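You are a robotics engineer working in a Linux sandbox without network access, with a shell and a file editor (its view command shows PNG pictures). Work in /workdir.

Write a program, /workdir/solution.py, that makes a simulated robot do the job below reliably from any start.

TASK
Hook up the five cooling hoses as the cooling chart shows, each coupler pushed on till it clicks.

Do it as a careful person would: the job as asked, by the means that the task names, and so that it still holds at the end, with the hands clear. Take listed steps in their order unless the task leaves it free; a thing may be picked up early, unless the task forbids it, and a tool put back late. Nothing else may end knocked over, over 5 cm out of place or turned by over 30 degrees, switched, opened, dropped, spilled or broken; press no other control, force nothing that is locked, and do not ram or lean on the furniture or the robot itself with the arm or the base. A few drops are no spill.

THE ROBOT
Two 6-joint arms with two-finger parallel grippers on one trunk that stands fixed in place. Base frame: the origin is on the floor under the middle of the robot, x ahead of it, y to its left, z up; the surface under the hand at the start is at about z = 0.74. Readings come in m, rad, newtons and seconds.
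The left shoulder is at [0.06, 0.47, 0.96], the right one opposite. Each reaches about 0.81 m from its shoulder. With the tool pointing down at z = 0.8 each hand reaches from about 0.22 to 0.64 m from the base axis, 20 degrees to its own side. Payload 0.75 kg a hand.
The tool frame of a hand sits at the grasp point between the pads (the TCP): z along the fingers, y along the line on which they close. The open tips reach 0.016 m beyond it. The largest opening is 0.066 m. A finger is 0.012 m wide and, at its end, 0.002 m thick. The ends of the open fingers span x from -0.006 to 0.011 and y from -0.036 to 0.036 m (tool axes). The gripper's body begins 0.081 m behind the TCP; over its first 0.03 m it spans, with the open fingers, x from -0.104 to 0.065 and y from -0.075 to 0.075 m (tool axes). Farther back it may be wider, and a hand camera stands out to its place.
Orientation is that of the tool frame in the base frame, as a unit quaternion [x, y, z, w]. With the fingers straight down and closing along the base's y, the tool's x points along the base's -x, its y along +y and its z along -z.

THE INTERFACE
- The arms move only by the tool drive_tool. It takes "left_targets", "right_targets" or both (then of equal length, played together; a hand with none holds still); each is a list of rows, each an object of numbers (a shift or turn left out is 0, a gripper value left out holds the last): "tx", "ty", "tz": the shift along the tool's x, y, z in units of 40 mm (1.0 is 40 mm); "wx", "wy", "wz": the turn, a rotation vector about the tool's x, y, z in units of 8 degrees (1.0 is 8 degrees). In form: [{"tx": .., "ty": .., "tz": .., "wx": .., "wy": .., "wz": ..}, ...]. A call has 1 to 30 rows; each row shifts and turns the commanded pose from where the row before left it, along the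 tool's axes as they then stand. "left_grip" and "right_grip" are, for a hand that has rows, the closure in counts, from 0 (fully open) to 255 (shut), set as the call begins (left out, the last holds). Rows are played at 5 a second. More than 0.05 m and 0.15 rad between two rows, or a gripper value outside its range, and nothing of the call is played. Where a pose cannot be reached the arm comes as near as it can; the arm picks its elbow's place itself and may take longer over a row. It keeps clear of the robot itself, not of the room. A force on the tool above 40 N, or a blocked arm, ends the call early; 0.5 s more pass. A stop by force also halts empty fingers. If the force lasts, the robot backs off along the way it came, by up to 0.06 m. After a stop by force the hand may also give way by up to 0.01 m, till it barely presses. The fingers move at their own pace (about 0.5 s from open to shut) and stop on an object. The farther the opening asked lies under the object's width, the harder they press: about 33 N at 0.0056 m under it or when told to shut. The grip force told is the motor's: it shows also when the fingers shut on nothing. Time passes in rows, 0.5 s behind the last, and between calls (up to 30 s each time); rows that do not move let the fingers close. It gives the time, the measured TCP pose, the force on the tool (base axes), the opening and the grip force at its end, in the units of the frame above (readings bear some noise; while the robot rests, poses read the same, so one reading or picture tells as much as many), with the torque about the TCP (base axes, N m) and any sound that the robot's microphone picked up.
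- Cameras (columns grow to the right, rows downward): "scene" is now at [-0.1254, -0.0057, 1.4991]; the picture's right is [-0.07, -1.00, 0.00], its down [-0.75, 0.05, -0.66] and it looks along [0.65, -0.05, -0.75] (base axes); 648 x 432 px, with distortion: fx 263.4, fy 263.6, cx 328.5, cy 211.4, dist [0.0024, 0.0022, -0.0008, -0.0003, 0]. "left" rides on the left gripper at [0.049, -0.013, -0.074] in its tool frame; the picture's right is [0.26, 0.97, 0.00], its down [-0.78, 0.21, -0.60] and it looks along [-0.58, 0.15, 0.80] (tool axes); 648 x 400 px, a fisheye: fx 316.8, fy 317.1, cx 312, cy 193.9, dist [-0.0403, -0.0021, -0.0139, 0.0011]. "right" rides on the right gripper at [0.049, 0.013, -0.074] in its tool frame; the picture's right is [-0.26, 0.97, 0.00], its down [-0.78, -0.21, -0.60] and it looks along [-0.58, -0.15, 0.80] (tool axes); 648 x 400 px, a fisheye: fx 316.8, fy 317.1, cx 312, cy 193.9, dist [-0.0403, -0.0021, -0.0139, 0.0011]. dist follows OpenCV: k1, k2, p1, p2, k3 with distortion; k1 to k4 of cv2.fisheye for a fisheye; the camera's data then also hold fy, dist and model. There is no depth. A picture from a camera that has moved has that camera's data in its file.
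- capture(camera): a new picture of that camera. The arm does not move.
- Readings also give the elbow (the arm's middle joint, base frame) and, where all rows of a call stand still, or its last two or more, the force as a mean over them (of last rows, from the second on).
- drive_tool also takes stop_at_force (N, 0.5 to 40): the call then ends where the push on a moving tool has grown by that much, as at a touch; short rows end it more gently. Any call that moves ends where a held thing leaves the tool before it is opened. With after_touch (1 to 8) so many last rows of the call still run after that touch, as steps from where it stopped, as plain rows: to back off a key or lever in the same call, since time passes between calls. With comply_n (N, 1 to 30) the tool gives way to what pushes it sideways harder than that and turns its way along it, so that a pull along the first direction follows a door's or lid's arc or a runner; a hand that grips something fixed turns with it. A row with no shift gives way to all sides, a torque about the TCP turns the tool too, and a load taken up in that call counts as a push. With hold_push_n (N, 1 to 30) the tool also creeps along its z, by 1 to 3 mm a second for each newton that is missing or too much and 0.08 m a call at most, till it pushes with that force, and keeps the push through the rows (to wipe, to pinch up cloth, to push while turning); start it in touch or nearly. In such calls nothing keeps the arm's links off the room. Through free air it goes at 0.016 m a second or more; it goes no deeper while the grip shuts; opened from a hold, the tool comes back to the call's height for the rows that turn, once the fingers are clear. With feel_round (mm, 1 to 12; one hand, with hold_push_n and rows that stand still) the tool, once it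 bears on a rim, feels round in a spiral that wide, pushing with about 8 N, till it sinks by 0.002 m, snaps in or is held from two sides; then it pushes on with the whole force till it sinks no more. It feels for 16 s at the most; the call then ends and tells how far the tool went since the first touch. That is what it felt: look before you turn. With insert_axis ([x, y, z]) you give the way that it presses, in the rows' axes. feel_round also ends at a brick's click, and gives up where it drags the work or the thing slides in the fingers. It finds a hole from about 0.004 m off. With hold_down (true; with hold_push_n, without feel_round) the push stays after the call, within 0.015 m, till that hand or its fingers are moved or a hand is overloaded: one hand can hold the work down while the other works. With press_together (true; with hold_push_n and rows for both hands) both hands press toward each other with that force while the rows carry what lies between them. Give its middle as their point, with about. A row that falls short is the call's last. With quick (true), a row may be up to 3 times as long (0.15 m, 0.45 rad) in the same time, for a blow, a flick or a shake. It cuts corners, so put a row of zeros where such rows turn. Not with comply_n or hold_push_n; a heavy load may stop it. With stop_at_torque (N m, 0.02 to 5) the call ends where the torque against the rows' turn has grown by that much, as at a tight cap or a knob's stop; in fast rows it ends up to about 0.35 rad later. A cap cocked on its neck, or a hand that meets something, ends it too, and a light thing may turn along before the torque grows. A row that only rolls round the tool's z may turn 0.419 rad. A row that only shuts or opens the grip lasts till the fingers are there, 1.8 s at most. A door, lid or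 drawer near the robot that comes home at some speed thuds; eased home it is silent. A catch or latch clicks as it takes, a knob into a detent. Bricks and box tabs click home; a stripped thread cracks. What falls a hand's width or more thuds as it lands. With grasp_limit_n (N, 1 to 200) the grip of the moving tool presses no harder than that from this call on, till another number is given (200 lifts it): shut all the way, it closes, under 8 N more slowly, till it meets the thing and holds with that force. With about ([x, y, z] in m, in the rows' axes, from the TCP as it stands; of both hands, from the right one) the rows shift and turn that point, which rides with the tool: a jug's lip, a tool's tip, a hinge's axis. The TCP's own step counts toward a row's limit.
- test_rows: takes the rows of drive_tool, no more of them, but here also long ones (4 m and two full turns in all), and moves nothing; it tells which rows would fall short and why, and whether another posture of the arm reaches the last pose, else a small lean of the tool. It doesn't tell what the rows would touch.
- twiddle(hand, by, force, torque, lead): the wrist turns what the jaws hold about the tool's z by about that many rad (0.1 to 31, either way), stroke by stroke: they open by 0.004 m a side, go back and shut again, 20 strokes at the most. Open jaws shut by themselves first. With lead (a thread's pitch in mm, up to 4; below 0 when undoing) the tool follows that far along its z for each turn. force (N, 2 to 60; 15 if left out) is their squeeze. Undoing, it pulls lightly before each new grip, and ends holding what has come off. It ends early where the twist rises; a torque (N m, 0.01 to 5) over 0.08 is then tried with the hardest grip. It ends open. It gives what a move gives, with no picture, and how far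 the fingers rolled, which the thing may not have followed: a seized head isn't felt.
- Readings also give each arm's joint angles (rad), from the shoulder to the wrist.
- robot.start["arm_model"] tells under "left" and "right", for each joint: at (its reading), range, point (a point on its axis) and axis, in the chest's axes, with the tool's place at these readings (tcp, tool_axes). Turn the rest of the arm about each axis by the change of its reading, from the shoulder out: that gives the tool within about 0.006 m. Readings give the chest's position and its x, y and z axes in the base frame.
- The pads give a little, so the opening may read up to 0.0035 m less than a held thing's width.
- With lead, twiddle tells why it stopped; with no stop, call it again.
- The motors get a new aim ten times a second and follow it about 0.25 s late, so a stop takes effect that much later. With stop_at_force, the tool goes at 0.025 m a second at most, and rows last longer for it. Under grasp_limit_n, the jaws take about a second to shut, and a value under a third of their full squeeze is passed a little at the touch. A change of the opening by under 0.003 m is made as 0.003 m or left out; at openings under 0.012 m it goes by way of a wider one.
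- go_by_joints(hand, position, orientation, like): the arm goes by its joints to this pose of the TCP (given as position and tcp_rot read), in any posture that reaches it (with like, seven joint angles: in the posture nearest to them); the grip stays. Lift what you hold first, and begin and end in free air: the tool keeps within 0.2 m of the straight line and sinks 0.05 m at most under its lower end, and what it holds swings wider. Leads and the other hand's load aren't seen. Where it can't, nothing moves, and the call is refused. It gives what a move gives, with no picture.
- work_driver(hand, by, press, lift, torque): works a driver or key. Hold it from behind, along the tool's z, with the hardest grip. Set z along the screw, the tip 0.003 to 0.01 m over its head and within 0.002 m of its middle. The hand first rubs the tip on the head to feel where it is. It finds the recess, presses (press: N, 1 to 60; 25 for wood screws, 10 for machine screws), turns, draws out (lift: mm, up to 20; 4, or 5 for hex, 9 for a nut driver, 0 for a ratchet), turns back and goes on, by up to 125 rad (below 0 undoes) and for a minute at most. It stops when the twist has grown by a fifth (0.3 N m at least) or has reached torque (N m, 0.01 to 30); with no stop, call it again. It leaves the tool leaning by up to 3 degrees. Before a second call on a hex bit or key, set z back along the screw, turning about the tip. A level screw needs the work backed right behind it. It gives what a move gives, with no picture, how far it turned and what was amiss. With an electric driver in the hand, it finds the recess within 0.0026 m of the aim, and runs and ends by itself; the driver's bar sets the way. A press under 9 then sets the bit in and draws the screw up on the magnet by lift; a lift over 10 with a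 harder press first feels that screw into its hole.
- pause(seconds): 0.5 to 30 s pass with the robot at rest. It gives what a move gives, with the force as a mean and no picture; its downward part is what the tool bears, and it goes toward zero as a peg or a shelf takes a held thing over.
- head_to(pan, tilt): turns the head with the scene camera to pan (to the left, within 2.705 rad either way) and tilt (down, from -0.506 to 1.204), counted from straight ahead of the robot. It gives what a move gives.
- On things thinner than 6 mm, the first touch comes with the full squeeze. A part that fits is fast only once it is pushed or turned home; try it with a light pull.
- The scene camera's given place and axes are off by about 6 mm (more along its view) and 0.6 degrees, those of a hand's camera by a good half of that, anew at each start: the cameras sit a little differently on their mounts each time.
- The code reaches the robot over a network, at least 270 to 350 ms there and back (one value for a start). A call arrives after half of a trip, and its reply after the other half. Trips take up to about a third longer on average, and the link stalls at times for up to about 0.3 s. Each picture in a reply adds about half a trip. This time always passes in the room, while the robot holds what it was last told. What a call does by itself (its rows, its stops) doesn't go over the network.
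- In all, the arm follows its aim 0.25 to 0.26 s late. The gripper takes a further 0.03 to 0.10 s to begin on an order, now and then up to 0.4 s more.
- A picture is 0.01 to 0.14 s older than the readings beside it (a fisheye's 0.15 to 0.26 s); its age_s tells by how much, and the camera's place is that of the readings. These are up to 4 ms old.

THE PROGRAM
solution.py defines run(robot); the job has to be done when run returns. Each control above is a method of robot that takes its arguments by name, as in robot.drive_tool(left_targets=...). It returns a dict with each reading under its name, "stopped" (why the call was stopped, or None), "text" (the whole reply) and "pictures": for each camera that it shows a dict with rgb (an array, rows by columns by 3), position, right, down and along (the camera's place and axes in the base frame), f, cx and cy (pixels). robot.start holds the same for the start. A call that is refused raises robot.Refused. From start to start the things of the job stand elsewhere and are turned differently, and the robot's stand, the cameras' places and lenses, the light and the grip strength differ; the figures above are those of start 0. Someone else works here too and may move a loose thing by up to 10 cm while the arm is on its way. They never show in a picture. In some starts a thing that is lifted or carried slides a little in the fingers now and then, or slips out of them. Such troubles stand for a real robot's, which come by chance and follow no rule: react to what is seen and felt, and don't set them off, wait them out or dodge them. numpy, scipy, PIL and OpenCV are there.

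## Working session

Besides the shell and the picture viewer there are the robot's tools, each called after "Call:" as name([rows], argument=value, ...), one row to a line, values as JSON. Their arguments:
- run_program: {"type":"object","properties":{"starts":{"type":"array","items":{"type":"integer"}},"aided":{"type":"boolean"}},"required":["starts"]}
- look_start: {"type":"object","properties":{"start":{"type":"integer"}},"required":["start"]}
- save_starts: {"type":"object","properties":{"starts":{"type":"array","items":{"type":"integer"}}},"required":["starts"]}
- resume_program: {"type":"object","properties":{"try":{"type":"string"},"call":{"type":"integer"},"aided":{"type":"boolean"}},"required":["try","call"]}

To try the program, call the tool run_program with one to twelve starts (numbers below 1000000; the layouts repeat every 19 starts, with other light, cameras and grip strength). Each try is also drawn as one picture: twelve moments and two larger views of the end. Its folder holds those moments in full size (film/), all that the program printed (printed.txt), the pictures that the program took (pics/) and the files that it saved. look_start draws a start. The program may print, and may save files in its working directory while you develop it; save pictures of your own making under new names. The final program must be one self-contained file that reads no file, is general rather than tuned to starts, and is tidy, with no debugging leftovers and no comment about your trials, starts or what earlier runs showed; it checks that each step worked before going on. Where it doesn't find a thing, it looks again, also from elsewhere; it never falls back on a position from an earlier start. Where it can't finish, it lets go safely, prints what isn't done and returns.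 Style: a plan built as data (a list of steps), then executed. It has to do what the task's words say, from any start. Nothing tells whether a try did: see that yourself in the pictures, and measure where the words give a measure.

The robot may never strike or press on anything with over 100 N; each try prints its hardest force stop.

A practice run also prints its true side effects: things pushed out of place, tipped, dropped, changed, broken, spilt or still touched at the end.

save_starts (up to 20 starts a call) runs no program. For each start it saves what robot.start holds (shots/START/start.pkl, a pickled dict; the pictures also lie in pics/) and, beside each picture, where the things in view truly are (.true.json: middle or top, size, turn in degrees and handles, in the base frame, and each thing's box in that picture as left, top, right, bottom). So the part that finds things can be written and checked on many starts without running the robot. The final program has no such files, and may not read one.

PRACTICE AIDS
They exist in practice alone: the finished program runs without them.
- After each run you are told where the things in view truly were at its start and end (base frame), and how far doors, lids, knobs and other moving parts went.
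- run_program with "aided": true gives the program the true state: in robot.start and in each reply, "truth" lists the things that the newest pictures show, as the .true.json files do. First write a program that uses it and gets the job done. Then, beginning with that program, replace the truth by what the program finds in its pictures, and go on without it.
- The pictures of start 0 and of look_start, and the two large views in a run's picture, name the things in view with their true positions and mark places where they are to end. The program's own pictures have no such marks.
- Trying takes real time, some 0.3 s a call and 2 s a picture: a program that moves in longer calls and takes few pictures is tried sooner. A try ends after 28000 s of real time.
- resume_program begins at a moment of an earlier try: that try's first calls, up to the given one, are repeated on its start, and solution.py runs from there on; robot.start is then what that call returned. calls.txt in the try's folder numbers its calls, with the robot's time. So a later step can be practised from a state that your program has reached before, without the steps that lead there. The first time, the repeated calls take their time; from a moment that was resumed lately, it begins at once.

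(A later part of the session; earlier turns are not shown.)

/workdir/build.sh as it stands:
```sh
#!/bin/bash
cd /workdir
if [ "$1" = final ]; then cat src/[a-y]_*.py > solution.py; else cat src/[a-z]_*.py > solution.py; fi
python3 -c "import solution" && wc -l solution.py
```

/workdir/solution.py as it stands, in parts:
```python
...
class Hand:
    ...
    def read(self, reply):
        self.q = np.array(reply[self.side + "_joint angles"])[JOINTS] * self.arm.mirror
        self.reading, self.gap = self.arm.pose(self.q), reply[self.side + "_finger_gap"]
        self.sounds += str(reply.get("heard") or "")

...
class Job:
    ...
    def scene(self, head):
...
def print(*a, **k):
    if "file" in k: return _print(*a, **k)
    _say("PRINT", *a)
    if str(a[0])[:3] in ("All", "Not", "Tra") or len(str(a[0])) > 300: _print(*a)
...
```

```bash
cd /workdir; cat src/i_job.py
```

```text
# ----------------------------------------------------------------------- job

HEAD_POSES = ((0, 0.9), (0.25, 0.8), (-0.25, 0.8), (0, 1.05))
MOST_MOVES = 60
AIMS = ((0, -1), (0, -1), (0, -3), (0, 1), (2, -1), (-2, -1))   # mm to the side of a nipple and over it


def rocking(force, size):
    """Pushes, as forces along a nipple, to its side and up, that rock a coupler which binds."""
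    return [(force, aside * size, up * size) for aside, up in ((0, -1), (0, 1), (1, 0), (-1, 0))]


ENTERING = [(force, 0, 0) for force in (6, 9, 12, 15)] + rocking(10, 4) + rocking(14, 7)
SEATING = [(force, 0, 0) for force in (12, 15, 18, 20, 22)] + rocking(20, 4) + rocking(23, 7) + [(25, 0, 0)]


class Job:
    def __init__(self, robot):
        self.robot = robot
        self.hands = [Hand(robot, side) for side in SIDES]
        self.rig = self.chart = self.head = self.eye = None
        self.hemmed = None      # a coupler whose ferrule the fingers have just failed to get at
        self.failures = []      # (hand, the port or the coupler's place, pitch)
        self.sightings = []     # couplers that looked different from near by, since anything was last moved
        self.shifts = []        # for each time that a hose was laid down, how many ports were taken

    # -------------------------------------------------------------- looking

    def stand_clear(self):
        for hand in self.hands:
            hand.park()

    def scene(self, head):
        self.stand_clear()
        if head != self.head:
            self.head = head
            self.robot.head_to(pan=head[0], tilt=head[1])
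        view = View(self.robot.capture(camera="scene")["pictures"]["scene"])
        if self.eye:
            view.camera = view.camera.at(self.eye.place, self.eye.axes).carried(view.camera.place, view.camera.axes)
            self.rig.recount(view)
        return view

    def further_views(self):
        """Views of the table: from the head, turned other ways, then from above through the hands."""
        yield from map(self.scene, HEAD_POSES[1:])
        for across, hand in itertools.product((0.12, 0.38), self.hands):
            self.stand_clear()
            hand.jump(np.array([self.rig.place[0] - 0.23, across * SIDES[hand.side], TABLE + 0.24]), leaning(-0.25))
            yield hand.look()

    def read_chart(self):
        for view in map(self.scene, HEAD_POSES):
            self.rig = find_rig(view)
            self.chart = self.rig and read_chart(view, self.rig)
            if self.chart:
                self.eye = align_scene(view, self.rig)
                return
        raise Trouble("the mould and its chart weren't found")

    def calibrate(self, hand):
        """Finds how far the hand truly is from where it is read."""
        hand.find_mount()
        hand.grip(OPEN)
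        for across, back, up in ((0.14, 0.09, 0.05), (0.18, 0.12, 0.07), (0.1, 0.1, 0.04)):
            pose = self.rig.point([-back, across * SIDES[hand.side], PORT_HEIGHT + up]), self.rig.axes @ leaning(0.5)
            hand.move((pose[0] + 0.04 * Z, pose[1]), pose)
            if hand.sight(hand.look(), self.rig, FAR_DRIFT):
                return hand.park()
        raise Trouble(f"the {hand.side} camera doesn't show the mould")

    def inspect(self):
        """Checks by sight that each hose of the chart runs from the one of its ports to the other."""
        unseen = {(a, b) for _, a, b in self.chart}
        for view in map(self.scene, HEAD_POSES):
            unseen -= {tuple(hose.ports) for hose in Planner(self, view).hoses if hose.doubt < 0.5}
            if not unseen:
                return
        raise Trouble("no hose shows between " + ", ".join(f"{a} and {b}" for a, b in sorted(unseen)))

    # ------------------------------------------------------------- handling

    def recognise(self, view, coupler):
        """A coupler that lies on the table or on a hose, as a hand's view shows it."""
        def off(c):
            return np.linalg.norm(c.place - coupler.place)

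        def fitted(c):
            return fit_coupler(view, c, (0.01, 0.006, 0.006, 0.15, 0.1), WIDE_SEARCH, ((0, 0), (-0.007, 0)))

        self.rig.hide_in(view)
        fits = []
        for level in (LYING, LYING + 0.013):
            seen = TableMap(view, coupler.place - 0.08, coupler.place + 0.08, level).couplers(COLOURS * 3)
            for c in [fitted(c) for c in seen + [coupler] if off(c) < 0.03]:
                colour = ring_colour(view, c)
                fits += [c] if colour == c.colour else [c, fitted(replace(c, colour=colour))]
            found = max((c for c in fits if c.score > 0.5 and off(c) < 0.03),
                        key=lambda c: c.score - 10 * off(c), default=None)
            if found and found.score > 0.7:
                break
        if not found:
            raise Trouble("the coupler isn't where it lay")
        if found.colour != coupler.colour or abs(wrap(found.yaw - coupler.yaw)) > 0.5:
            self.sightings.append(found)
            raise Trouble("the coupler looks different from near by")
        return found

    def home_in(self, hand, coupler, pitch):
        """Brings the fingers near a lying coupler with two looks. Gives the coupler as it lies."""
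        far = grasp_poses(coupler, pitch)[0]
        hand.closure, self.hemmed = AJAR, None
        hand.move((far[0] + 0.07 * Z, far[1]), far, step=0.035)
        coupler = self.recognise(hand.look(), coupler)
        hand.closure = NARROW
        hand.move(grasp_poses(coupler, pitch)[1], step=0.015, learn=0.5)
        coupler = fit_coupler(hand.look(), coupler, (0.003, 0.003, 0.003, 0.05, 0.08), WIDE_SEARCH)
        if coupler.score < 0.45:
            raise Trouble("the coupler has moved")
        return coupler

    def pick(self, hand, coupler, pitch):
        """Takes a lying coupler by its ferrule and raises it.

        A fingertip that rests on another coupler may wedge in it as it shuts, so that is left for a last resort.
        """
        last_resort = len(failed_at(self.failures, coupler)) > 1
        self.failures.append((hand, coupler.place, pitch))
        coupler = self.home_in(hand, coupler, pitch)
        slanted = pitch + np.clip(coupler.rise, -0.15, 0.15)
        if hand.strain(grasp_poses(coupler, slanted)[1:]) < 2:
            pitch = slanted
        _, near, (place, axes) = grasp_poses(coupler, pitch)
        back = -frame(coupler.yaw)[:, 0]
        hand.closure, self.sightings = SLIT, []
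        hand.move((place + 0.3 * (near[0] - place), axes), step=0.01, learn=0.7)
        for behind in (0, 0.003):
            if not hand.sink((place + behind * back, axes)) and not last_resort:
                self.hemmed = coupler
                hand.move(near, step=0.01)
                raise Trouble("something lies in the fingers' way")
            hand.grip(SHUT)
            if hand.holds():
                break
            hand.grip(NARROW)
        else:
            raise Trouble("the fingers didn't close on the ferrule")
        hand.grasp = Grasp(coupler, pitch)
        out = place + back * (0.006 + 0.025 * ramp(self.rig.local(coupler.point(MOUTH))[0], -0.045, -0.02))
        hand.move((out + 0.006 * Z, axes), (np.r_[out[:2], CARRY + 0.015], axes), step=0.012)
        self.failures.pop()

    def shift(self, hand, coupler, pitch, by):
        """Takes a lying coupler by its front and sets it down a little way off."""
        place, axes = grasp_poses(by_front(self.home_in(hand, coupler, pitch)), pitch)[2]
        hand.move((place + 0.028 * Z, axes), (place + 0.018 * Z, axes), step=0.01, learn=0.7)
        if not hand.sink((place, axes)):
            hand.move((place + 0.028 * Z, axes), step=0.01)
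            raise Trouble("something lies in the fingers' way")
        hand.grip(SHUT)
        hand.move(*[(place + t * by + up * Z, axes) for t, up in ((0, 0.015), (1, 0.015), (1, 0.003))], step=0.01)
        self.sightings = []
        self.let_go(hand)

    def lift(self, hand, hose):
        """Raises the held end till the hose hangs clear of the others."""
        middle = np.mean([c.place for c in hose.loose] + [hose.path.mean(0)], axis=0)
        inward = unit((hand.arm.shoulder - middle) * [1, 1, 0])
        options = [hanging(hand, hand.grasp, middle + inward * d) for d in np.arange(0, 0.2, 0.025)]
        _, place, axes = min(enumerate(options), key=lambda option: option[1][0] + 0.3 * option[0])[1]
        hand.move(hand.grasp.tool(place + 0.07 * Z, axes), step=0.018)

    def let_down(self, hand, landing, end):
        """Sets the hanging end down on its spot and lays the hose out till the held end is at end."""
        _, place, axes = hanging(hand, hand.grasp, landing.place)
        hand.move(hand.grasp.tool(place + 0.07 * Z, axes), step=0.014)
        self.robot.pause(seconds=1)
        turning = turn_of(self.rig.axes @ axes.T)
        way = [(place + (end - place) * [t, t ** 1.5, t] - X * 0.12 * t * (1 - t), turn(turning * t) @ axes)
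               for t in np.linspace(0, 1, 5)]
        hand.move(*[hand.grasp.tool(*pose) for pose in way], step=0.015)

    def put_down(self, hand, spot):
        hand.move(hand.grasp.tool(np.r_[spot.place[:2], CARRY], spot.axes), step=0.015, learn=0.7)
        hand.move(hand.grasp.tool(spot.place + 0.006 * Z, spot.axes), step=0.012)
        self.shifts.append(len(self.rig.taken))
        self.let_go(hand)

    def let_go(self, hand):
        """Opens a little to back out among other things, then fully, so that nothing stays between the fingers."""
        hand.grasp = None
        hand.grip(NARROW)
        place, axes = hand.pose
        away = place + 0.02 * Z - 0.015 * axes[:, 2]
        hand.move((away, axes), step=0.015)
        hand.grip(OPEN)
        hand.move((away + 0.04 * Z - 0.02 * axes[:, 2], axes), step=0.015)

    def plug(self, hand, port):
        """Lines the held coupler up with a nipple by sight and pushes it on; a miss is tried again a little aside."""
        rig, grasp = self.rig, hand.grasp
        far, near, _ = port_places(rig, port)
        self.failures.append((hand, port, grasp.pitch))

        def axes():
            strain, roll = port_roll(hand, grasp, rig, port)
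            if strain == np.inf:
                raise Trouble("the coupler sits too askew in the fingers")
            return rig.axes @ frame(0, 0, roll)

        hand.move(grasp.tool(far, axes()), step=0.015, learn=0.5)
        view = hand.look()
        hand.see_held(view)
        hand.sight(view, rig, FAR_DRIFT)
        for aside, up in AIMS:
            hand.move(grasp.tool(near, axes()), step=0.012, learn=0.5)
            view = hand.look()
            if hand.see_held(view) and hand.sight(view, rig, NEAR_DRIFT):
                if self.push_on(hand, rig.port(port) + rig.axes @ [0, aside, up] / 1000, axes()):
                    rig.clicked[port] = grasp.coupler.colour
                    self.failures.pop()
                    return self.let_go(hand)
        raise Trouble(f"the coupler doesn't go onto port {port}")

    def push_on(self, hand, root, axes):
        """Pushes the held coupler along a nipple. Tells whether it clicked; if not, it is drawn off again."""
        def at(along):
            return hand.grasp.tool(root + axes[:, 0] * along, axes)

        def depth():
            return (hand.load[0] - root) @ axes[:, 0]

        def astray():
            return np.linalg.norm(np.cross(hand.load[0] - root, axes[:, 0])) > 0.008

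        def push(force, aside=0, up=0):
            ahead = min(depth() + 0.002 * np.sign(force), SEATED + 0.012)
            return hand.press(at(ahead), self.rig.axes @ [force, aside, up])

        def work(pushes, done):
            """Pushes till done() holds; after an overload it goes on more gently, after a second one it stops."""
            most = np.inf
            for force, aside, up in pushes:
                free = push(min(force, most), aside, up)
                if done() or astray() or (not free and most < np.inf):
                    break
                most = most if free else force - 3
            return done()

        def clicked():
            return hand.sounds.rfind("snap") > hand.sounds.rfind("pop")

        for before in (0.015, 0.011, 0.007, 0.003):
            hand.move(at(TOUCH - before), step=0.004, learn=0.6)
        hand.move(at(TOUCH + 0.001), step=0.003)
        hand.sounds = ""
        for force in (0.1, 2, 4):
            push(force)
        first = depth()
        entered = work(ENTERING, lambda: clicked() or depth() > first + 0.0025) and not astray()
        if entered and not clicked():
            work(SEATING, clicked)
        push(6)
        push(0)
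        if clicked():
            return True
        for pull in (2, 5, 8, 12):
            push(-pull)
            if depth() < TOUCH + 0.001:
                break
        hand.move(at(TOUCH - 0.015), step=0.005)
        return False

    def lower(self, hand):
        """Brings whatever the hand still holds down to the table, clear of the rig."""
        hand.grip(SHUT)
        if hand.gap > 0.004:
            place, axes = hand.load
            place[0] = min(place[0], self.rig.place[0] - 0.09)
            poses = [hand.grasp.tool(np.r_[place[:2], z], frame(heading(axes[:, 0])))
                     for z in (min(place[2], CARRY + 0.1), LYING + 0.012)]
            hand.grasp = None
            hand.move(*poses, step=0.012)

    # ---------------------------------------------------------------- plan

    def execute(self, steps):
        """Does a list of (step, arguments). Tells whether all went well; trouble is printed and ends the list."""
        try:
            for step, *arguments in steps:
                getattr(self, step)(*arguments)
        except (Trouble, ValueError, self.robot.Refused) as trouble:
            print(f"{step}: {trouble}")
            return False
        return True

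    def release(self, hand):
        """Lets go safely after trouble."""
        if hand.grasp:
            self.execute([("lower", hand)])
        self.execute([("let_go", hand)])

    def todo(self):
        return [(a, b) for _, a, b in self.chart if a not in self.rig.taken or b not in self.rig.taken]

    def choose(self, views):
        """The next move by the first view that shows one. Failing that, another hose is begun."""
        planners = []
        for view in views:
            planners.append(Planner(self, view))
            move = planners[-1].next_move()
            if move.hand:
                return move
        return planners[0].begin()

    def hook_up(self):
        """Looks and moves, over and over, till every port shows its coupler."""
        for _ in range(MOST_MOVES):
            view = self.scene(HEAD_POSES[0])
            if not self.todo():
                return
            move = self.choose(itertools.chain([view], self.further_views()))
            self.stand_clear()
            if not move.hand:
                raise Trouble("no way was found to go on")
            if not self.execute([(step, move.hand, *arguments) for step, *arguments in move.steps]):
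                self.release(move.hand)
        raise Trouble("too many moves went wrong")


def run(robot):
    job = Job(robot)
    plan = [("read_chart",), *[("calibrate", hand) for hand in job.hands], ("hook_up",), ("inspect",)]
    done = job.execute(plan)
    job.execute([("stand_clear",)])
    if done:
        print("All five hoses are hooked up as the chart shows.")
    elif not job.chart:
        print("Not done: no hose is hooked up.")
    else:
        print("Not done:", ", ".join(f"{a}-{b}" for a, b in job.todo()) or "the check by sight")
```

```bash
cd /workdir; ./build.sh final; awk 'length>120{print FILENAME": "FNR}' solution.py; python3 -m pyflakes solution.py 2>&1 | head; grep -nE "open\(|pickle|imwrite|truth|debug|TODO" solution.py
python3 - <<'E'
import ast,re,collections
s=open('/workdir/solution.py').read()
t=ast.parse(s)
names=collections.Counter(re.findall(r'[A-Za-z_][A-Za-z_0-9]*',s))
for n in ast.walk(t):
    if isinstance(n,(ast.FunctionDef,ast.ClassDef)) and names[n.name]<2: print('unused def',n.name)
    if isinstance(n,ast.Name) and isinstance(n.ctx,ast.Store) and names[n.id]<2: print('unused',n.id)
    if isinstance(n,ast.Attribute) and isinstance(n.ctx,ast.Store) and names[n.attr]<2: print('unused attr',n.attr)
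    if isinstance(n,ast.alias) and names[(n.asname or n.name)]<2: print('unused import',n.name)
E
cp solution.py final_v7.py; rm -rf src_v7; cp -r src src_v7
```

```text
1781 solution.py
python3.13: No module named pyflakes
```

Call:
run_program(starts=[124,125,126,127,128,129,130,131,132,133,135,136])

```text
start 124: the program ran to its end; ended at 1077 s after 531 calls; force stops 0; side effects: none; picture: runs/036_start124/film.png
truly, at the start (base frame, m): blue hose middle [0.347, 0.234, 0.746]; blue hose coupler middle [0.452, 0.305, 0.75], turned -81.0 degrees; blue hose coupler middle [0.468, 0.198, 0.75], turned -81.0 degrees; blue hose middle [0.399, 0.043, 0.746]; blue hose coupler middle [0.514, 0.096, 0.75], turned -91.0 degrees; blue hose coupler middle [0.512, -0.012, 0.75], turned -91.0 degrees; black hose middle [0.442, -0.319, 0.746]; black hose coupler middle [0.565, -0.289, 0.75], turned -102.0 degrees; black hose coupler middle [0.544, -0.395, 0.75], turned -102.0 degrees; red hose middle [0.273, 0.095, 0.749]; red hose coupler middle [0.369, 0.166, 0.75], turned -83.0 degrees; red hose coupler middle [0.401, 0.069, 0.751], turned -80.0 degrees; red hose middle [0.377, -0.124, 0.746]; red hose coupler middle [0.494, -0.075, 0.75], turned -92.0 degrees; red hose coupler middle [0.489, -0.183, 0.75], turned -92.0 degrees
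truly, at the end (base frame, m): blue hose middle [0.426, 0.199, 0.77]; blue hose coupler middle [0.526, 0.325, 0.785], turned -89.0 degrees; blue hose coupler middle [0.526, 0.075, 0.785], turned -91.0 degrees; blue hose middle [0.412, 0.228, 0.774]; blue hose coupler middle [0.526, 0.275, 0.785], turned -90.0 degrees; blue hose coupler middle [0.526, 0.175, 0.785], turned -91.0 degrees; black hose middle [0.416, 0.051, 0.764]; black hose coupler middle [0.526, 0.125, 0.785], turned -90.0 degrees; black hose coupler middle [0.526, -0.025, 0.785], turned -90.0 degrees; red hose middle [0.412, -0.128, 0.774]; red hose coupler middle [0.526, -0.075, 0.785], turned -89.0 degrees; red hose coupler middle [0.525, -0.175, 0.786], turned -90.0 degrees; red hose middle [0.426, -0.099, 0.772]; red hose coupler middle [0.526, 0.024, 0.785], turned -89.0 degrees; red hose coupler middle [0.526, -0.225, 0.785], turned -91.0 degrees
All five hoses are hooked up as the chart shows.

start 125: the program ran to its end; ended at 923 s after 463 calls; force stops 0; side effects: none; picture: runs/036_start125/film.png
truly, at the start (base frame, m): blue hose middle [0.326, 0.356, 0.746]; blue hose coupler middle [0.425, 0.434, 0.75], turned -77.0 degrees; blue hose coupler middle [0.449, 0.329, 0.75], turned -77.0 degrees; blue hose middle [0.339, 0.056, 0.746]; blue hose coupler middle [0.456, 0.103, 0.75], turned -93.0 degrees; blue hose coupler middle [0.45, -0.004, 0.75], turned -93.0 degrees; black hose middle [0.349, -0.322, 0.746]; black hose coupler middle [0.439, -0.233, 0.75], turned -71.0 degrees; black hose coupler middle [0.474, -0.336, 0.75], turned -71.0 degrees; red hose middle [0.36, 0.184, 0.746]; red hose coupler middle [0.466, 0.253, 0.75], turned -82.0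 degrees; red hose coupler middle [0.481, 0.147, 0.75], turned -82.0 degrees; red hose middle [0.305, -0.073, 0.746]; red hose coupler middle [0.43, -0.054, 0.75], turned -106.0 degrees; red hose coupler middle [0.4, -0.157, 0.75], turned -106.0 degrees
truly, at the end (base frame, m): blue hose middle [0.426, 0.199, 0.769]; blue hose coupler middle [0.526, 0.325, 0.785], turned -89.0 degrees; blue hose coupler middle [0.526, 0.075, 0.785], turned -91.0 degrees; blue hose middle [0.412, 0.227, 0.772]; blue hose coupler middle [0.526, 0.275, 0.785], turned -90.0 degrees; blue hose coupler middle [0.526, 0.175, 0.785], turned -90.0 degrees; black hose middle [0.416, 0.049, 0.764]; black hose coupler middle [0.526, 0.125, 0.785], turned -90.0 degrees; black hose coupler middle [0.526, -0.025, 0.785], turned -90.0 degrees; red hose middle [0.412, -0.127, 0.776]; red hose coupler middle [0.526, -0.075, 0.785], turned -91.0 degrees; red hose coupler middle [0.526, -0.175, 0.785], turned -90.0 degrees; red hose middle [0.426, -0.099, 0.772]; red hose coupler middle [0.526, 0.025, 0.785], turned -89.0 degrees; red hose coupler middle [0.526, -0.225, 0.785], turned -92.0 degrees
All five hoses are hooked up as the chart shows.

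start 126: the program ran to its end; ended at 849 s after 421 calls; force stops 1, the hardest at 40 N; side effects: none; picture: runs/036_start126/film.png
truly, at the start (base frame, m): blue hose middle [0.445, 0.33, 0.746]; blue hose coupler middle [0.57, 0.31, 0.75], turned -124.0 degrees; blue hose coupler middle [0.509, 0.221, 0.75], turned -124.0 degrees; blue hose middle [0.374, -0.103, 0.75]; blue hose coupler middle [0.495, -0.1, 0.75], turned -109.0 degrees; blue hose coupler middle [0.459, -0.202, 0.75], turned -109.0 degrees; black hose middle [0.268, -0.361, 0.746]; black hose coupler middle [0.384, -0.312, 0.75], turned -92.0 degrees; black hose coupler middle [0.38, -0.42, 0.75], turned -92.0 degrees; red hose middle [0.382, 0.024, 0.746]; red hose coupler middle [0.501, 0.065, 0.75], turned -96.0 degrees; red hose coupler middle [0.489, -0.042, 0.75], turned -96.0 degrees; red hose middle [0.255, -0.081, 0.745]; red hose coupler middle [0.38, -0.063, 0.75], turned -107.0 degrees; red hose coupler middle [0.348, -0.166, 0.75], turned -107.0 degrees
truly, at the end (base frame, m): blue hose middle [0.424, 0.1, 0.778]; blue hose coupler middle [0.525, 0.225, 0.785], turned -90.0 degrees; blue hose coupler middle [0.526, -0.025, 0.785], turned -90.0 degrees; blue hose middle [0.414, 0.135, 0.766]; blue hose coupler middle [0.526, 0.175, 0.785], turned -90.0 degrees; blue hose coupler middle [0.526, 0.075, 0.786], turned -90.0 degrees; black hose middle [0.415, -0.049, 0.765]; black hose coupler middle [0.526, 0.025, 0.785], turned -89.0 degrees; black hose coupler middle [0.525, -0.125, 0.785], turned -90.0 degrees; red hose middle [0.425, -0.2, 0.776]; red hose coupler middle [0.526, -0.075, 0.785], turned -90.0 degrees; red hose coupler middle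 [0.526, -0.325, 0.786], turned -91.0 degrees; red hose middle [0.413, -0.224, 0.767]; red hose coupler middle [0.526, -0.175, 0.785], turned -90.0 degrees; red hose coupler middle [0.525, -0.275, 0.786], turned -90.0 degrees
All five hoses are hooked up as the chart shows.

start 127: the program ran to its end; ended at 874 s after 442 calls; force stops 0; side effects: none; picture: runs/036_start127/film.png
truly, at the start (base frame, m): blue hose middle [0.292, 0.438, 0.746]; blue hose coupler middle [0.418, 0.451, 0.75], turned -110.0 degrees; blue hose coupler middle [0.381, 0.349, 0.75], turned -110.0 degrees; blue hose middle [0.311, 0.11, 0.746]; blue hose coupler middle [0.431, 0.149, 0.75], turned -97.0 degrees; blue hose coupler middle [0.417, 0.042, 0.75], turned -97.0 degrees; black hose middle [0.389, -0.214, 0.751]; black hose coupler middle [0.508, -0.234, 0.751], turned -123.0 degrees; black hose coupler middle [0.474, -0.296, 0.75], turned -109.0 degrees; red hose middle [0.27, 0.181, 0.749]; red hose coupler middle [0.39, 0.2, 0.75], turned -106.0 degrees; red hose coupler middle [0.372, 0.109, 0.75], turned -101.0 degrees; red hose middle [0.382, -0.147, 0.746]; red hose coupler middle [0.457, -0.044, 0.75], turned -62.0 degrees; red hose coupler middle [0.507, -0.14, 0.75], turned -62.0 degrees
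truly, at the end (base frame, m): blue hose middle [0.425, 0.25, 0.776]; blue hose coupler middle [0.526, 0.375, 0.785], turned -90.0 degrees; blue hose coupler middle [0.526, 0.125, 0.786], turned -90.0 degrees; blue hose middle [0.413, 0.274, 0.766]; blue hose coupler middle [0.526, 0.325, 0.785], turned -90.0 degrees; blue hose coupler middle [0.526, 0.225, 0.785], turned -90.0 degrees; black hose middle [0.416, 0.099, 0.764]; black hose coupler middle [0.526, 0.175, 0.785], turned -90.0 degrees; black hose coupler middle [0.526, 0.025, 0.785], turned -90.0 degrees; red hose middle [0.426, -0.049, 0.772]; red hose coupler middle [0.526, 0.075, 0.785], turned -89.0 degrees; red hose coupler middle [0.526, -0.174, 0.785], turned -92.0 degrees; red hose middle [0.412, -0.077, 0.776]; red hose coupler middle [0.526, -0.025, 0.785], turned -90.0 degrees; red hose coupler middle [0.526, -0.125, 0.786], turned -89.0 degrees
All five hoses are hooked up as the chart shows.

start 128: the program ran to its end; ended at 1060 s after 503 calls; force stops 0; side effects: none; picture: runs/036_start128/film.png
truly, at the start (base frame, m): blue hose middle [0.373, 0.421, 0.746]; blue hose coupler middle [0.5, 0.418, 0.75], turned -117.0 degrees; blue hose coupler middle [0.451, 0.322, 0.75], turned -117.0 degrees; blue hose middle [0.356, 0.048, 0.746]; blue hose coupler middle [0.469, 0.105, 0.75], turned -89.0 degrees; blue hose coupler middle [0.472, -0.004, 0.75], turned -89.0 degrees; black hose middle [0.367, -0.308, 0.746]; black hose coupler middle [0.468, -0.233, 0.75], turned -79.0 degrees; black hose coupler middle [0.489, -0.339, 0.75], turned -79.0 degrees; red hose middle [0.332, 0.205, 0.746]; red hose coupler middle [0.44, 0.27, 0.75], turned -84.0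 degrees; red hose coupler middle [0.451, 0.163, 0.75], turned -84.0 degrees; red hose middle [0.365, -0.114, 0.746]; red hose coupler middle [0.485, -0.075, 0.75], turned -98.0 degrees; red hose coupler middle [0.471, -0.182, 0.75], turned -98.0 degrees
truly, at the end (base frame, m): blue hose middle [0.426, 0.199, 0.771]; blue hose coupler middle [0.526, 0.325, 0.785], turned -90.0 degrees; blue hose coupler middle [0.526, 0.075, 0.785], turned -90.0 degrees; blue hose middle [0.412, 0.227, 0.774]; blue hose coupler middle [0.525, 0.275, 0.785], turned -90.0 degrees; blue hose coupler middle [0.526, 0.175, 0.786], turned -91.0 degrees; black hose middle [0.416, 0.051, 0.764]; black hose coupler middle [0.526, 0.125, 0.785], turned -90.0 degrees; black hose coupler middle [0.526, -0.025, 0.785], turned -90.0 degrees; red hose middle [0.412, -0.128, 0.773]; red hose coupler middle [0.526, -0.075, 0.785], turned -90.0 degrees; red hose coupler middle [0.526, -0.175, 0.785], turned -90.0 degrees; red hose middle [0.426, -0.099, 0.77]; red hose coupler middle [0.526, 0.025, 0.785], turned -89.0 degrees; red hose coupler middle [0.526, -0.225, 0.785], turned -91.0 degrees
All five hoses are hooked up as the chart shows.

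start 129: the program ran to its end; ended at 776 s after 406 calls; force stops 0; side effects: none; picture: runs/036_start129/film.png
truly, at the start (base frame, m): blue hose middle [0.344, 0.247, 0.746]; blue hose coupler middle [0.456, 0.306, 0.75], turned -88.0 degrees; blue hose coupler middle [0.46, 0.198, 0.75], turned -88.0 degrees; blue hose middle [0.315, -0.129, 0.746]; blue hose coupler middle [0.409, -0.045, 0.75], turned -74.0 degrees; blue hose coupler middle [0.44, -0.149, 0.75], turned -74.0 degrees; black hose middle [0.299, -0.293, 0.746]; black hose coupler middle [0.414, -0.242, 0.75], turned -91.0 degrees; black hose coupler middle [0.412, -0.35, 0.75], turned -91.0 degrees; red hose middle [0.379, 0.04, 0.746]; red hose coupler middle [0.499, 0.08, 0.75], turned -97.0 degrees; red hose coupler middle [0.486, -0.027, 0.75], turned -97.0 degrees; red hose middle [0.385, -0.292, 0.777]; red hose coupler middle [0.502, -0.26, 0.75], turned -104.0 degrees; red hose coupler middle [0.476, -0.365, 0.75], turned -103.0 degrees
truly, at the end (base frame, m): blue hose middle [0.413, 0.076, 0.767]; blue hose coupler middle [0.526, 0.125, 0.785], turned -90.0 degrees; blue hose coupler middle [0.526, 0.025, 0.785], turned -90.0 degrees; blue hose middle [0.428, 0.05, 0.764]; blue hose coupler middle [0.526, 0.175, 0.785], turned -90.0 degrees; blue hose coupler middle [0.526, -0.075, 0.785], turned -90.0 degrees; black hose middle [0.415, -0.1, 0.768]; black hose coupler middle [0.526, -0.025, 0.785], turned -90.0 degrees; black hose coupler middle [0.526, -0.175, 0.785], turned -90.0 degrees; red hose middle [0.412, -0.279, 0.78]; red hose coupler middle [0.526, -0.225, 0.785], turned -89.0 degrees; red hose coupler middle [0.526, -0.325, 0.785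], turned -90.0 degrees; red hose middle [0.43, -0.258, 0.778]; red hose coupler middle [0.526, -0.125, 0.785], turned -88.0 degrees; red hose coupler middle [0.526, -0.374, 0.785], turned -92.0 degrees
All five hoses are hooked up as the chart shows.

start 130: the program ran to its end; ended at 863 s after 445 calls; force stops 0; side effects: none; picture: runs/036_start130/film.png
truly, at the start (base frame, m): blue hose middle [0.391, 0.296, 0.749]; blue hose coupler middle [0.498, 0.353, 0.75], turned -90.0 degrees; blue hose coupler middle [0.512, 0.256, 0.75], turned -84.0 degrees; blue hose middle [0.336, 0.205, 0.751]; blue hose coupler middle [0.426, 0.326, 0.753], turned -58.0 degrees; blue hose coupler middle [0.458, 0.141, 0.75], turned -88.0 degrees; black hose middle [0.316, -0.098, 0.746]; black hose coupler middle [0.438, -0.052, 0.75], turned -99.0 degrees; black hose coupler middle [0.421, -0.159, 0.75], turned -99.0 degrees; red hose middle [0.305, 0.241, 0.749]; red hose coupler middle [0.413, 0.297, 0.75], turned -89.0 degrees; red hose coupler middle [0.424, 0.193, 0.75], turned -90.0 degrees; red hose middle [0.256, 0.052, 0.745]; red hose coupler middle [0.381, 0.071, 0.75], turned -106.0 degrees; red hose coupler middle [0.35, -0.032, 0.75], turned -107.0 degrees
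truly, at the end (base frame, m): blue hose middle [0.426, 0.25, 0.77]; blue hose coupler middle [0.526, 0.375, 0.785], turned -89.0 degrees; blue hose coupler middle [0.525, 0.125, 0.785], turned -91.0 degrees; blue hose middle [0.412, 0.277, 0.774]; blue hose coupler middle [0.526, 0.325, 0.786], turned -91.0 degrees; blue hose coupler middle [0.526, 0.225, 0.785], turned -90.0 degrees; black hose middle [0.416, 0.092, 0.764]; black hose coupler middle [0.526, 0.175, 0.785], turned -90.0 degrees; black hose coupler middle [0.526, 0.025, 0.785], turned -90.0 degrees; red hose middle [0.426, -0.049, 0.772]; red hose coupler middle [0.526, 0.075, 0.785], turned -89.0 degrees; red hose coupler middle [0.526, -0.174, 0.785], turned -91.0 degrees; red hose middle [0.412, -0.078, 0.776]; red hose coupler middle [0.526, -0.025, 0.786], turned -89.0 degrees; red hose coupler middle [0.526, -0.125, 0.785], turned -90.0 degrees
All five hoses are hooked up as the chart shows.

start 131: the program ran to its end; ended at 792 s after 402 calls; force stops 0; side effects: none; picture: runs/036_start131/film.png
truly, at the start (base frame, m): blue hose middle [0.385, 0.279, 0.746]; blue hose coupler middle [0.508, 0.308, 0.75], turned -102.0 degrees; blue hose coupler middle [0.486, 0.203, 0.75], turned -102.0 degrees; blue hose middle [0.38, -0.157, 0.746]; blue hose coupler middle [0.459, -0.057, 0.75], turned -63.0 degrees; blue hose coupler middle [0.506, -0.154, 0.75], turned -64.0 degrees; black hose middle [0.307, -0.414, 0.746]; black hose coupler middle [0.425, -0.369, 0.75], turned -94.0 degrees; black hose coupler middle [0.417, -0.477, 0.75], turned -94.0 degrees; red hose middle [0.299, 0.069, 0.746]; red hose coupler middle [0.42, 0.104, 0.75], turned -99.0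 degrees; red hose coupler middle [0.403, -0.003, 0.75], turned -99.0 degrees; red hose middle [0.28, -0.191, 0.749]; red hose coupler middle [0.398, -0.138, 0.751], turned -88.0 degrees; red hose coupler middle [0.391, -0.239, 0.75], turned -87.0 degrees
truly, at the end (base frame, m): blue hose middle [0.412, 0.077, 0.772]; blue hose coupler middle [0.525, 0.125, 0.786], turned -90.0 degrees; blue hose coupler middle [0.526, 0.025, 0.785], turned -90.0 degrees; blue hose middle [0.426, 0.05, 0.769]; blue hose coupler middle [0.526, 0.175, 0.785], turned -90.0 degrees; blue hose coupler middle [0.526, -0.075, 0.785], turned -91.0 degrees; black hose middle [0.416, -0.1, 0.764]; black hose coupler middle [0.526, -0.025, 0.785], turned -90.0 degrees; black hose coupler middle [0.526, -0.175, 0.785], turned -89.0 degrees; red hose middle [0.425, -0.25, 0.777]; red hose coupler middle [0.526, -0.125, 0.786], turned -90.0 degrees; red hose coupler middle [0.526, -0.375, 0.785], turned -90.0 degrees; red hose middle [0.413, -0.274, 0.767]; red hose coupler middle [0.526, -0.225, 0.785], turned -89.0 degrees; red hose coupler middle [0.526, -0.325, 0.786], turned -90.0 degrees
All five hoses are hooked up as the chart shows.

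start 132: the program ran to its end; ended at 936 s after 467 calls; force stops 0; side effects: none; picture: runs/036_start132/film.png
truly, at the start (base frame, m): blue hose middle [0.289, 0.358, 0.746]; blue hose coupler middle [0.416, 0.363, 0.75], turned -113.0 degrees; blue hose coupler middle [0.373, 0.263, 0.75], turned -113.0 degrees; blue hose middle [0.306, -0.082, 0.746]; blue hose coupler middle [0.429, -0.035, 0.75], turned -92.0 degrees; blue hose coupler middle [0.411, -0.143, 0.75], turned -90.0 degrees; black hose middle [0.288, -0.342, 0.746]; black hose coupler middle [0.389, -0.267, 0.75], turned -79.0 degrees; black hose coupler middle [0.411, -0.373, 0.75], turned -79.0 degrees; red hose middle [0.305, 0.082, 0.746]; red hose coupler middle [0.385, 0.18, 0.75], turned -65.0 degrees; red hose coupler middle [0.431, 0.082, 0.75], turned -65.0 degrees; red hose middle [0.294, -0.064, 0.749]; red hose coupler middle [0.395, 0.004, 0.75], turned -81.0 degrees; red hose coupler middle [0.416, -0.084, 0.75], turned -75.0 degrees
truly, at the end (base frame, m): blue hose middle [0.362, 0.177, 0.775]; blue hose coupler middle [0.476, 0.225, 0.785], turned -90.0 degrees; blue hose coupler middle [0.476, 0.125, 0.786], turned -90.0 degrees; blue hose middle [0.376, 0.15, 0.772]; blue hose coupler middle [0.476, 0.275, 0.785], turned -89.0 degrees; blue hose coupler middle [0.476, 0.025, 0.785], turned -91.0 degrees; black hose middle [0.366, 0.0, 0.764]; black hose coupler middle [0.476, 0.075, 0.785], turned -90.0 degrees; black hose coupler middle [0.476, -0.075, 0.785], turned -90.0 degrees; red hose middle [0.363, -0.176, 0.765]; red hose coupler middle [0.475, -0.125, 0.785], turned -89.0 degrees; red hose coupler middle [0.476, -0.225, 0.785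], turned -90.0 degrees; red hose middle [0.375, -0.15, 0.776]; red hose coupler middle [0.475, -0.025, 0.786], turned -89.0 degrees; red hose coupler middle [0.475, -0.275, 0.786], turned -91.0 degrees
All five hoses are hooked up as the chart shows.

start 133: the program ran to its end; ended at 887 s after 443 calls; force stops 1, the hardest at 40 N; side effects: none; picture: runs/036_start133/film.png
truly, at the start (base frame, m): blue hose middle [0.302, 0.374, 0.746]; blue hose coupler middle [0.389, 0.465, 0.75], turned -69.0 degrees; blue hose coupler middle [0.428, 0.364, 0.75], turned -69.0 degrees; blue hose middle [0.334, 0.041, 0.746]; blue hose coupler middle [0.395, 0.153, 0.75], turned -58.0 degrees; blue hose coupler middle [0.47, 0.044, 0.75], turned -66.0 degrees; black hose middle [0.383, -0.28, 0.746]; black hose coupler middle [0.453, -0.175, 0.75], turned -59.0 degrees; black hose coupler middle [0.509, -0.267, 0.75], turned -59.0 degrees; red hose middle [0.313, 0.184, 0.746]; red hose coupler middle [0.37, 0.297, 0.75], turned -53.0 degrees; red hose coupler middle [0.437, 0.212, 0.75], turned -54.0 degrees; red hose middle [0.296, -0.068, 0.751]; red hose coupler middle [0.367, 0.015, 0.751], turned 158.0 degrees; red hose coupler middle [0.393, -0.048, 0.75], turned 83.0 degrees
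truly, at the end (base frame, m): blue hose middle [0.425, 0.25, 0.776]; blue hose coupler middle [0.526, 0.375, 0.785], turned -89.0 degrees; blue hose coupler middle [0.526, 0.125, 0.785], turned -90.0 degrees; blue hose middle [0.413, 0.274, 0.766]; blue hose coupler middle [0.525, 0.325, 0.785], turned -90.0 degrees; blue hose coupler middle [0.526, 0.225, 0.786], turned -90.0 degrees; black hose middle [0.416, 0.1, 0.765]; black hose coupler middle [0.526, 0.175, 0.785], turned -90.0 degrees; black hose coupler middle [0.526, 0.025, 0.785], turned -90.0 degrees; red hose middle [0.425, -0.051, 0.778]; red hose coupler middle [0.526, 0.075, 0.786], turned -89.0 degrees; red hose coupler middle [0.526, -0.175, 0.785], turned -89.0 degrees; red hose middle [0.414, -0.074, 0.767]; red hose coupler middle [0.526, -0.125, 0.785], turned 90.0 degrees; red hose coupler middle [0.526, -0.025, 0.785], turned 90.0 degrees
All five hoses are hooked up as the chart shows.

start 135: the program ran to its end; ended at 906 s after 459 calls; force stops 1, the hardest at 40 N; side effects: none; picture: runs/036_start135/film.png
truly, at the start (base frame, m): blue hose middle [0.323, 0.318, 0.746]; blue hose coupler middle [0.449, 0.319, 0.75], turned -115.0 degrees; blue hose coupler middle [0.404, 0.221, 0.75], turned -115.0 degrees; blue hose middle [0.327, -0.02, 0.749]; blue hose coupler middle [0.446, -0.014, 0.75], turned -113.0 degrees; blue hose coupler middle [0.427, -0.09, 0.75], turned -102.0 degrees; black hose middle [0.337, -0.364, 0.746]; black hose coupler middle [0.458, -0.33, 0.75], turned -99.0 degrees; black hose coupler middle [0.44, -0.436, 0.75], turned -99.0 degrees; red hose middle [0.358, -0.006, 0.746]; red hose coupler middle [0.466, 0.058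, 0.75], turned -84.0 degrees; red hose coupler middle [0.477, -0.049, 0.75], turned -84.0 degrees; red hose middle [0.378, -0.179, 0.746]; red hose coupler middle [0.504, -0.173, 0.75], turned -113.0 degrees; red hose coupler middle [0.463, -0.272, 0.75], turned -113.0 degrees
truly, at the end (base frame, m): blue hose middle [0.426, 0.099, 0.772]; blue hose coupler middle [0.526, 0.225, 0.785], turned -89.0 degrees; blue hose coupler middle [0.526, -0.025, 0.785], turned -91.0 degrees; blue hose middle [0.412, 0.128, 0.775]; blue hose coupler middle [0.526, 0.175, 0.785], turned -90.0 degrees; blue hose coupler middle [0.526, 0.075, 0.786], turned -91.0 degrees; black hose middle [0.416, -0.049, 0.765]; black hose coupler middle [0.526, 0.025, 0.785], turned -90.0 degrees; black hose coupler middle [0.526, -0.125, 0.785], turned -89.0 degrees; red hose middle [0.414, -0.225, 0.765]; red hose coupler middle [0.526, -0.175, 0.785], turned -90.0 degrees; red hose coupler middle [0.526, -0.275, 0.785], turned -90.0 degrees; red hose middle [0.425, -0.2, 0.776]; red hose coupler middle [0.525, -0.075, 0.786], turned -89.0 degrees; red hose coupler middle [0.526, -0.325, 0.786], turned -91.0 degrees
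plug: the coupler doesn't go onto port D
All five hoses are hooked up as the chart shows.

start 136: the program ran to its end; ended at 849 s after 434 calls; force stops 0; side effects: none; picture: runs/036_start136/film.png
truly, at the start (base frame, m): blue hose middle [0.273, 0.392, 0.746]; blue hose coupler middle [0.398, 0.378, 0.75], turned -122.0 degrees; blue hose coupler middle [0.341, 0.286, 0.75], turned -122.0 degrees; blue hose middle [0.329, -0.01, 0.746]; blue hose coupler middle [0.422, 0.06, 0.75], turned -85.0 degrees; blue hose coupler middle [0.461, -0.051, 0.75], turned -88.0 degrees; black hose middle [0.329, -0.363, 0.746]; black hose coupler middle [0.448, -0.32, 0.75], turned -95.0 degrees; black hose coupler middle [0.438, -0.427, 0.75], turned -95.0 degrees; red hose middle [0.259, 0.203, 0.746]; red hose coupler middle [0.385, 0.211, 0.75], turned -112.0 degrees; red hose coupler middle [0.345, 0.111, 0.75], turned -112.0 degrees; red hose middle [0.322, -0.013, 0.752]; red hose coupler middle [0.454, 0.002, 0.75], turned -107.0 degrees; red hose coupler middle [0.407, -0.1, 0.75], turned -107.0 degrees
truly, at the end (base frame, m): blue hose middle [0.362, 0.177, 0.774]; blue hose coupler middle [0.476, 0.225, 0.785], turned -91.0 degrees; blue hose coupler middle [0.476, 0.125, 0.785], turned -90.0 degrees; blue hose middle [0.376, 0.149, 0.771]; blue hose coupler middle [0.476, 0.275, 0.785], turned -89.0 degrees; blue hose coupler middle [0.476, 0.025, 0.785], turned -91.0 degrees; black hose middle [0.366, 0.0, 0.764]; black hose coupler middle [0.476, 0.075, 0.785], turned -91.0 degrees; black hose coupler middle [0.476, -0.075, 0.785], turned -90.0 degrees; red hose middle [0.376, -0.15, 0.775]; red hose coupler middle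 [0.476, -0.025, 0.785], turned -90.0 degrees; red hose coupler middle [0.476, -0.275, 0.785], turned -90.0 degrees; red hose middle [0.364, -0.175, 0.764]; red hose coupler middle [0.476, -0.125, 0.785], turned -91.0 degrees; red hose coupler middle [0.476, -0.225, 0.785], turned -90.0 degrees
pick: the coupler slipped or caught on something
All five hoses are hooked up as the chart shows.
```

```bash
cd /workdir; ls runs/036_start135 runs/036_start135/film; for s in 126 133 135 136; do echo == $s; grep -niE "stopp|thud|pop|slip" runs/036_start$s/calls.txt | cut -c1-260 | head -12; done; head -5 runs/036_start135/calls.txt | cut -c1-300
```

```text
runs/036_start135:
calls.txt
film
film.png
pics
printed.txt
solution.py

runs/036_start135/film:
00_0s.png
01_38s.png
02_91s.png
03_154s.png
04_217s.png
05_320s.png
06_430s.png
07_578s.png
08_658s.png
09_797s.png
10_842s.png
11_906s.png
== 126
== 133
== 135
== 136
1 2.2 s go_by_joints
2 4.4 s go_by_joints
3 5.9 s head_to
4 6.3 s capture
5 10.1 s go_by_joints
```

View /workdir/runs/036_start135/film.png

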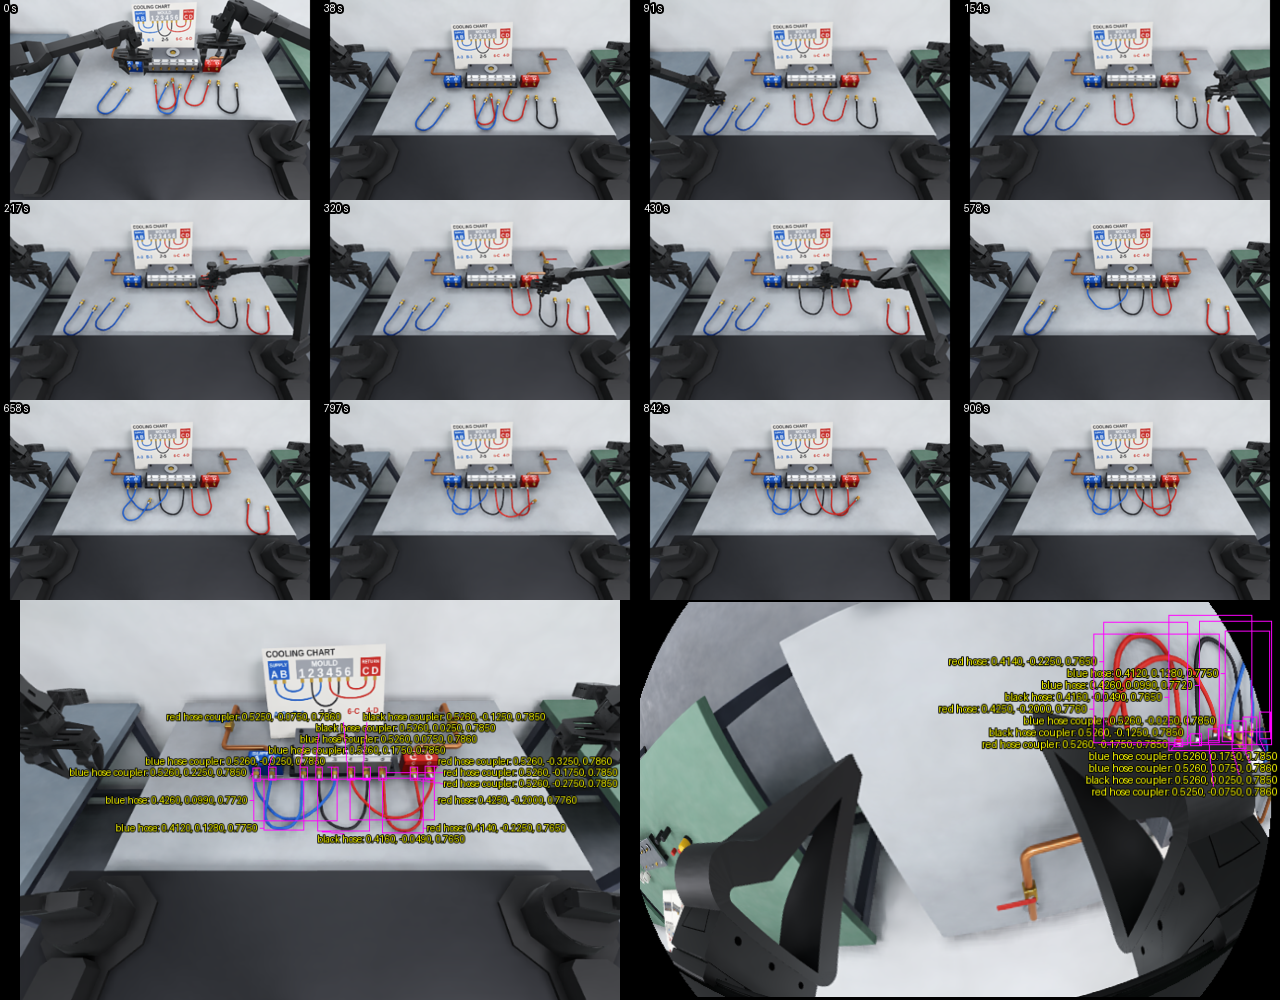

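```bash
cd /workdir; python3 - <<'E'
import glob,cv2,numpy as np
tiles=[]
for d in sorted(glob.glob('runs/036_start*')):
    f=sorted(glob.glob(d+'/pics/*scene.png'))[-1]
    im=cv2.imread(f)
    c=cv2.resize(im[30:270,160:490],None,fx=1.45,fy=1.45,interpolation=cv2.INTER_CUBIC)
    cv2.putText(c,d[-3:],(5,22),0,0.8,(0,0,0),2)
    tiles.append(c)
cv2.imwrite('v/end036.png',np.vstack([np.hstack(tiles[i:i+3]) for i in range(0,12,3)]))
E
cmp solution.py runs/036_start135/solution.py && echo same; ls runs/036_start135/pics | tail -40 | tr '\n' ' '
```

```text
same
397_right.json 397_right.png 408_right.json 408_right.png 411_right.json 411_right.png 435_scene.json 435_scene.png 437_right.json 437_right.png 439_right.json 439_right.png 445_right.json 445_right.png 447_right.json 447_right.png 449_right.json 449_right.png 451_right.json 451_right.png 453_right.json 453_right.png 455_right.json 455_right.png 457_right.json 457_right.png 467_scene.json 467_scene.png 469_right.json 469_right.png 471_right.json 471_right.png 480_right.json 480_right.png 482_right.json 482_right.png 504_scene.json 504_scene.png 505_scene.json 505_scene.png 
```

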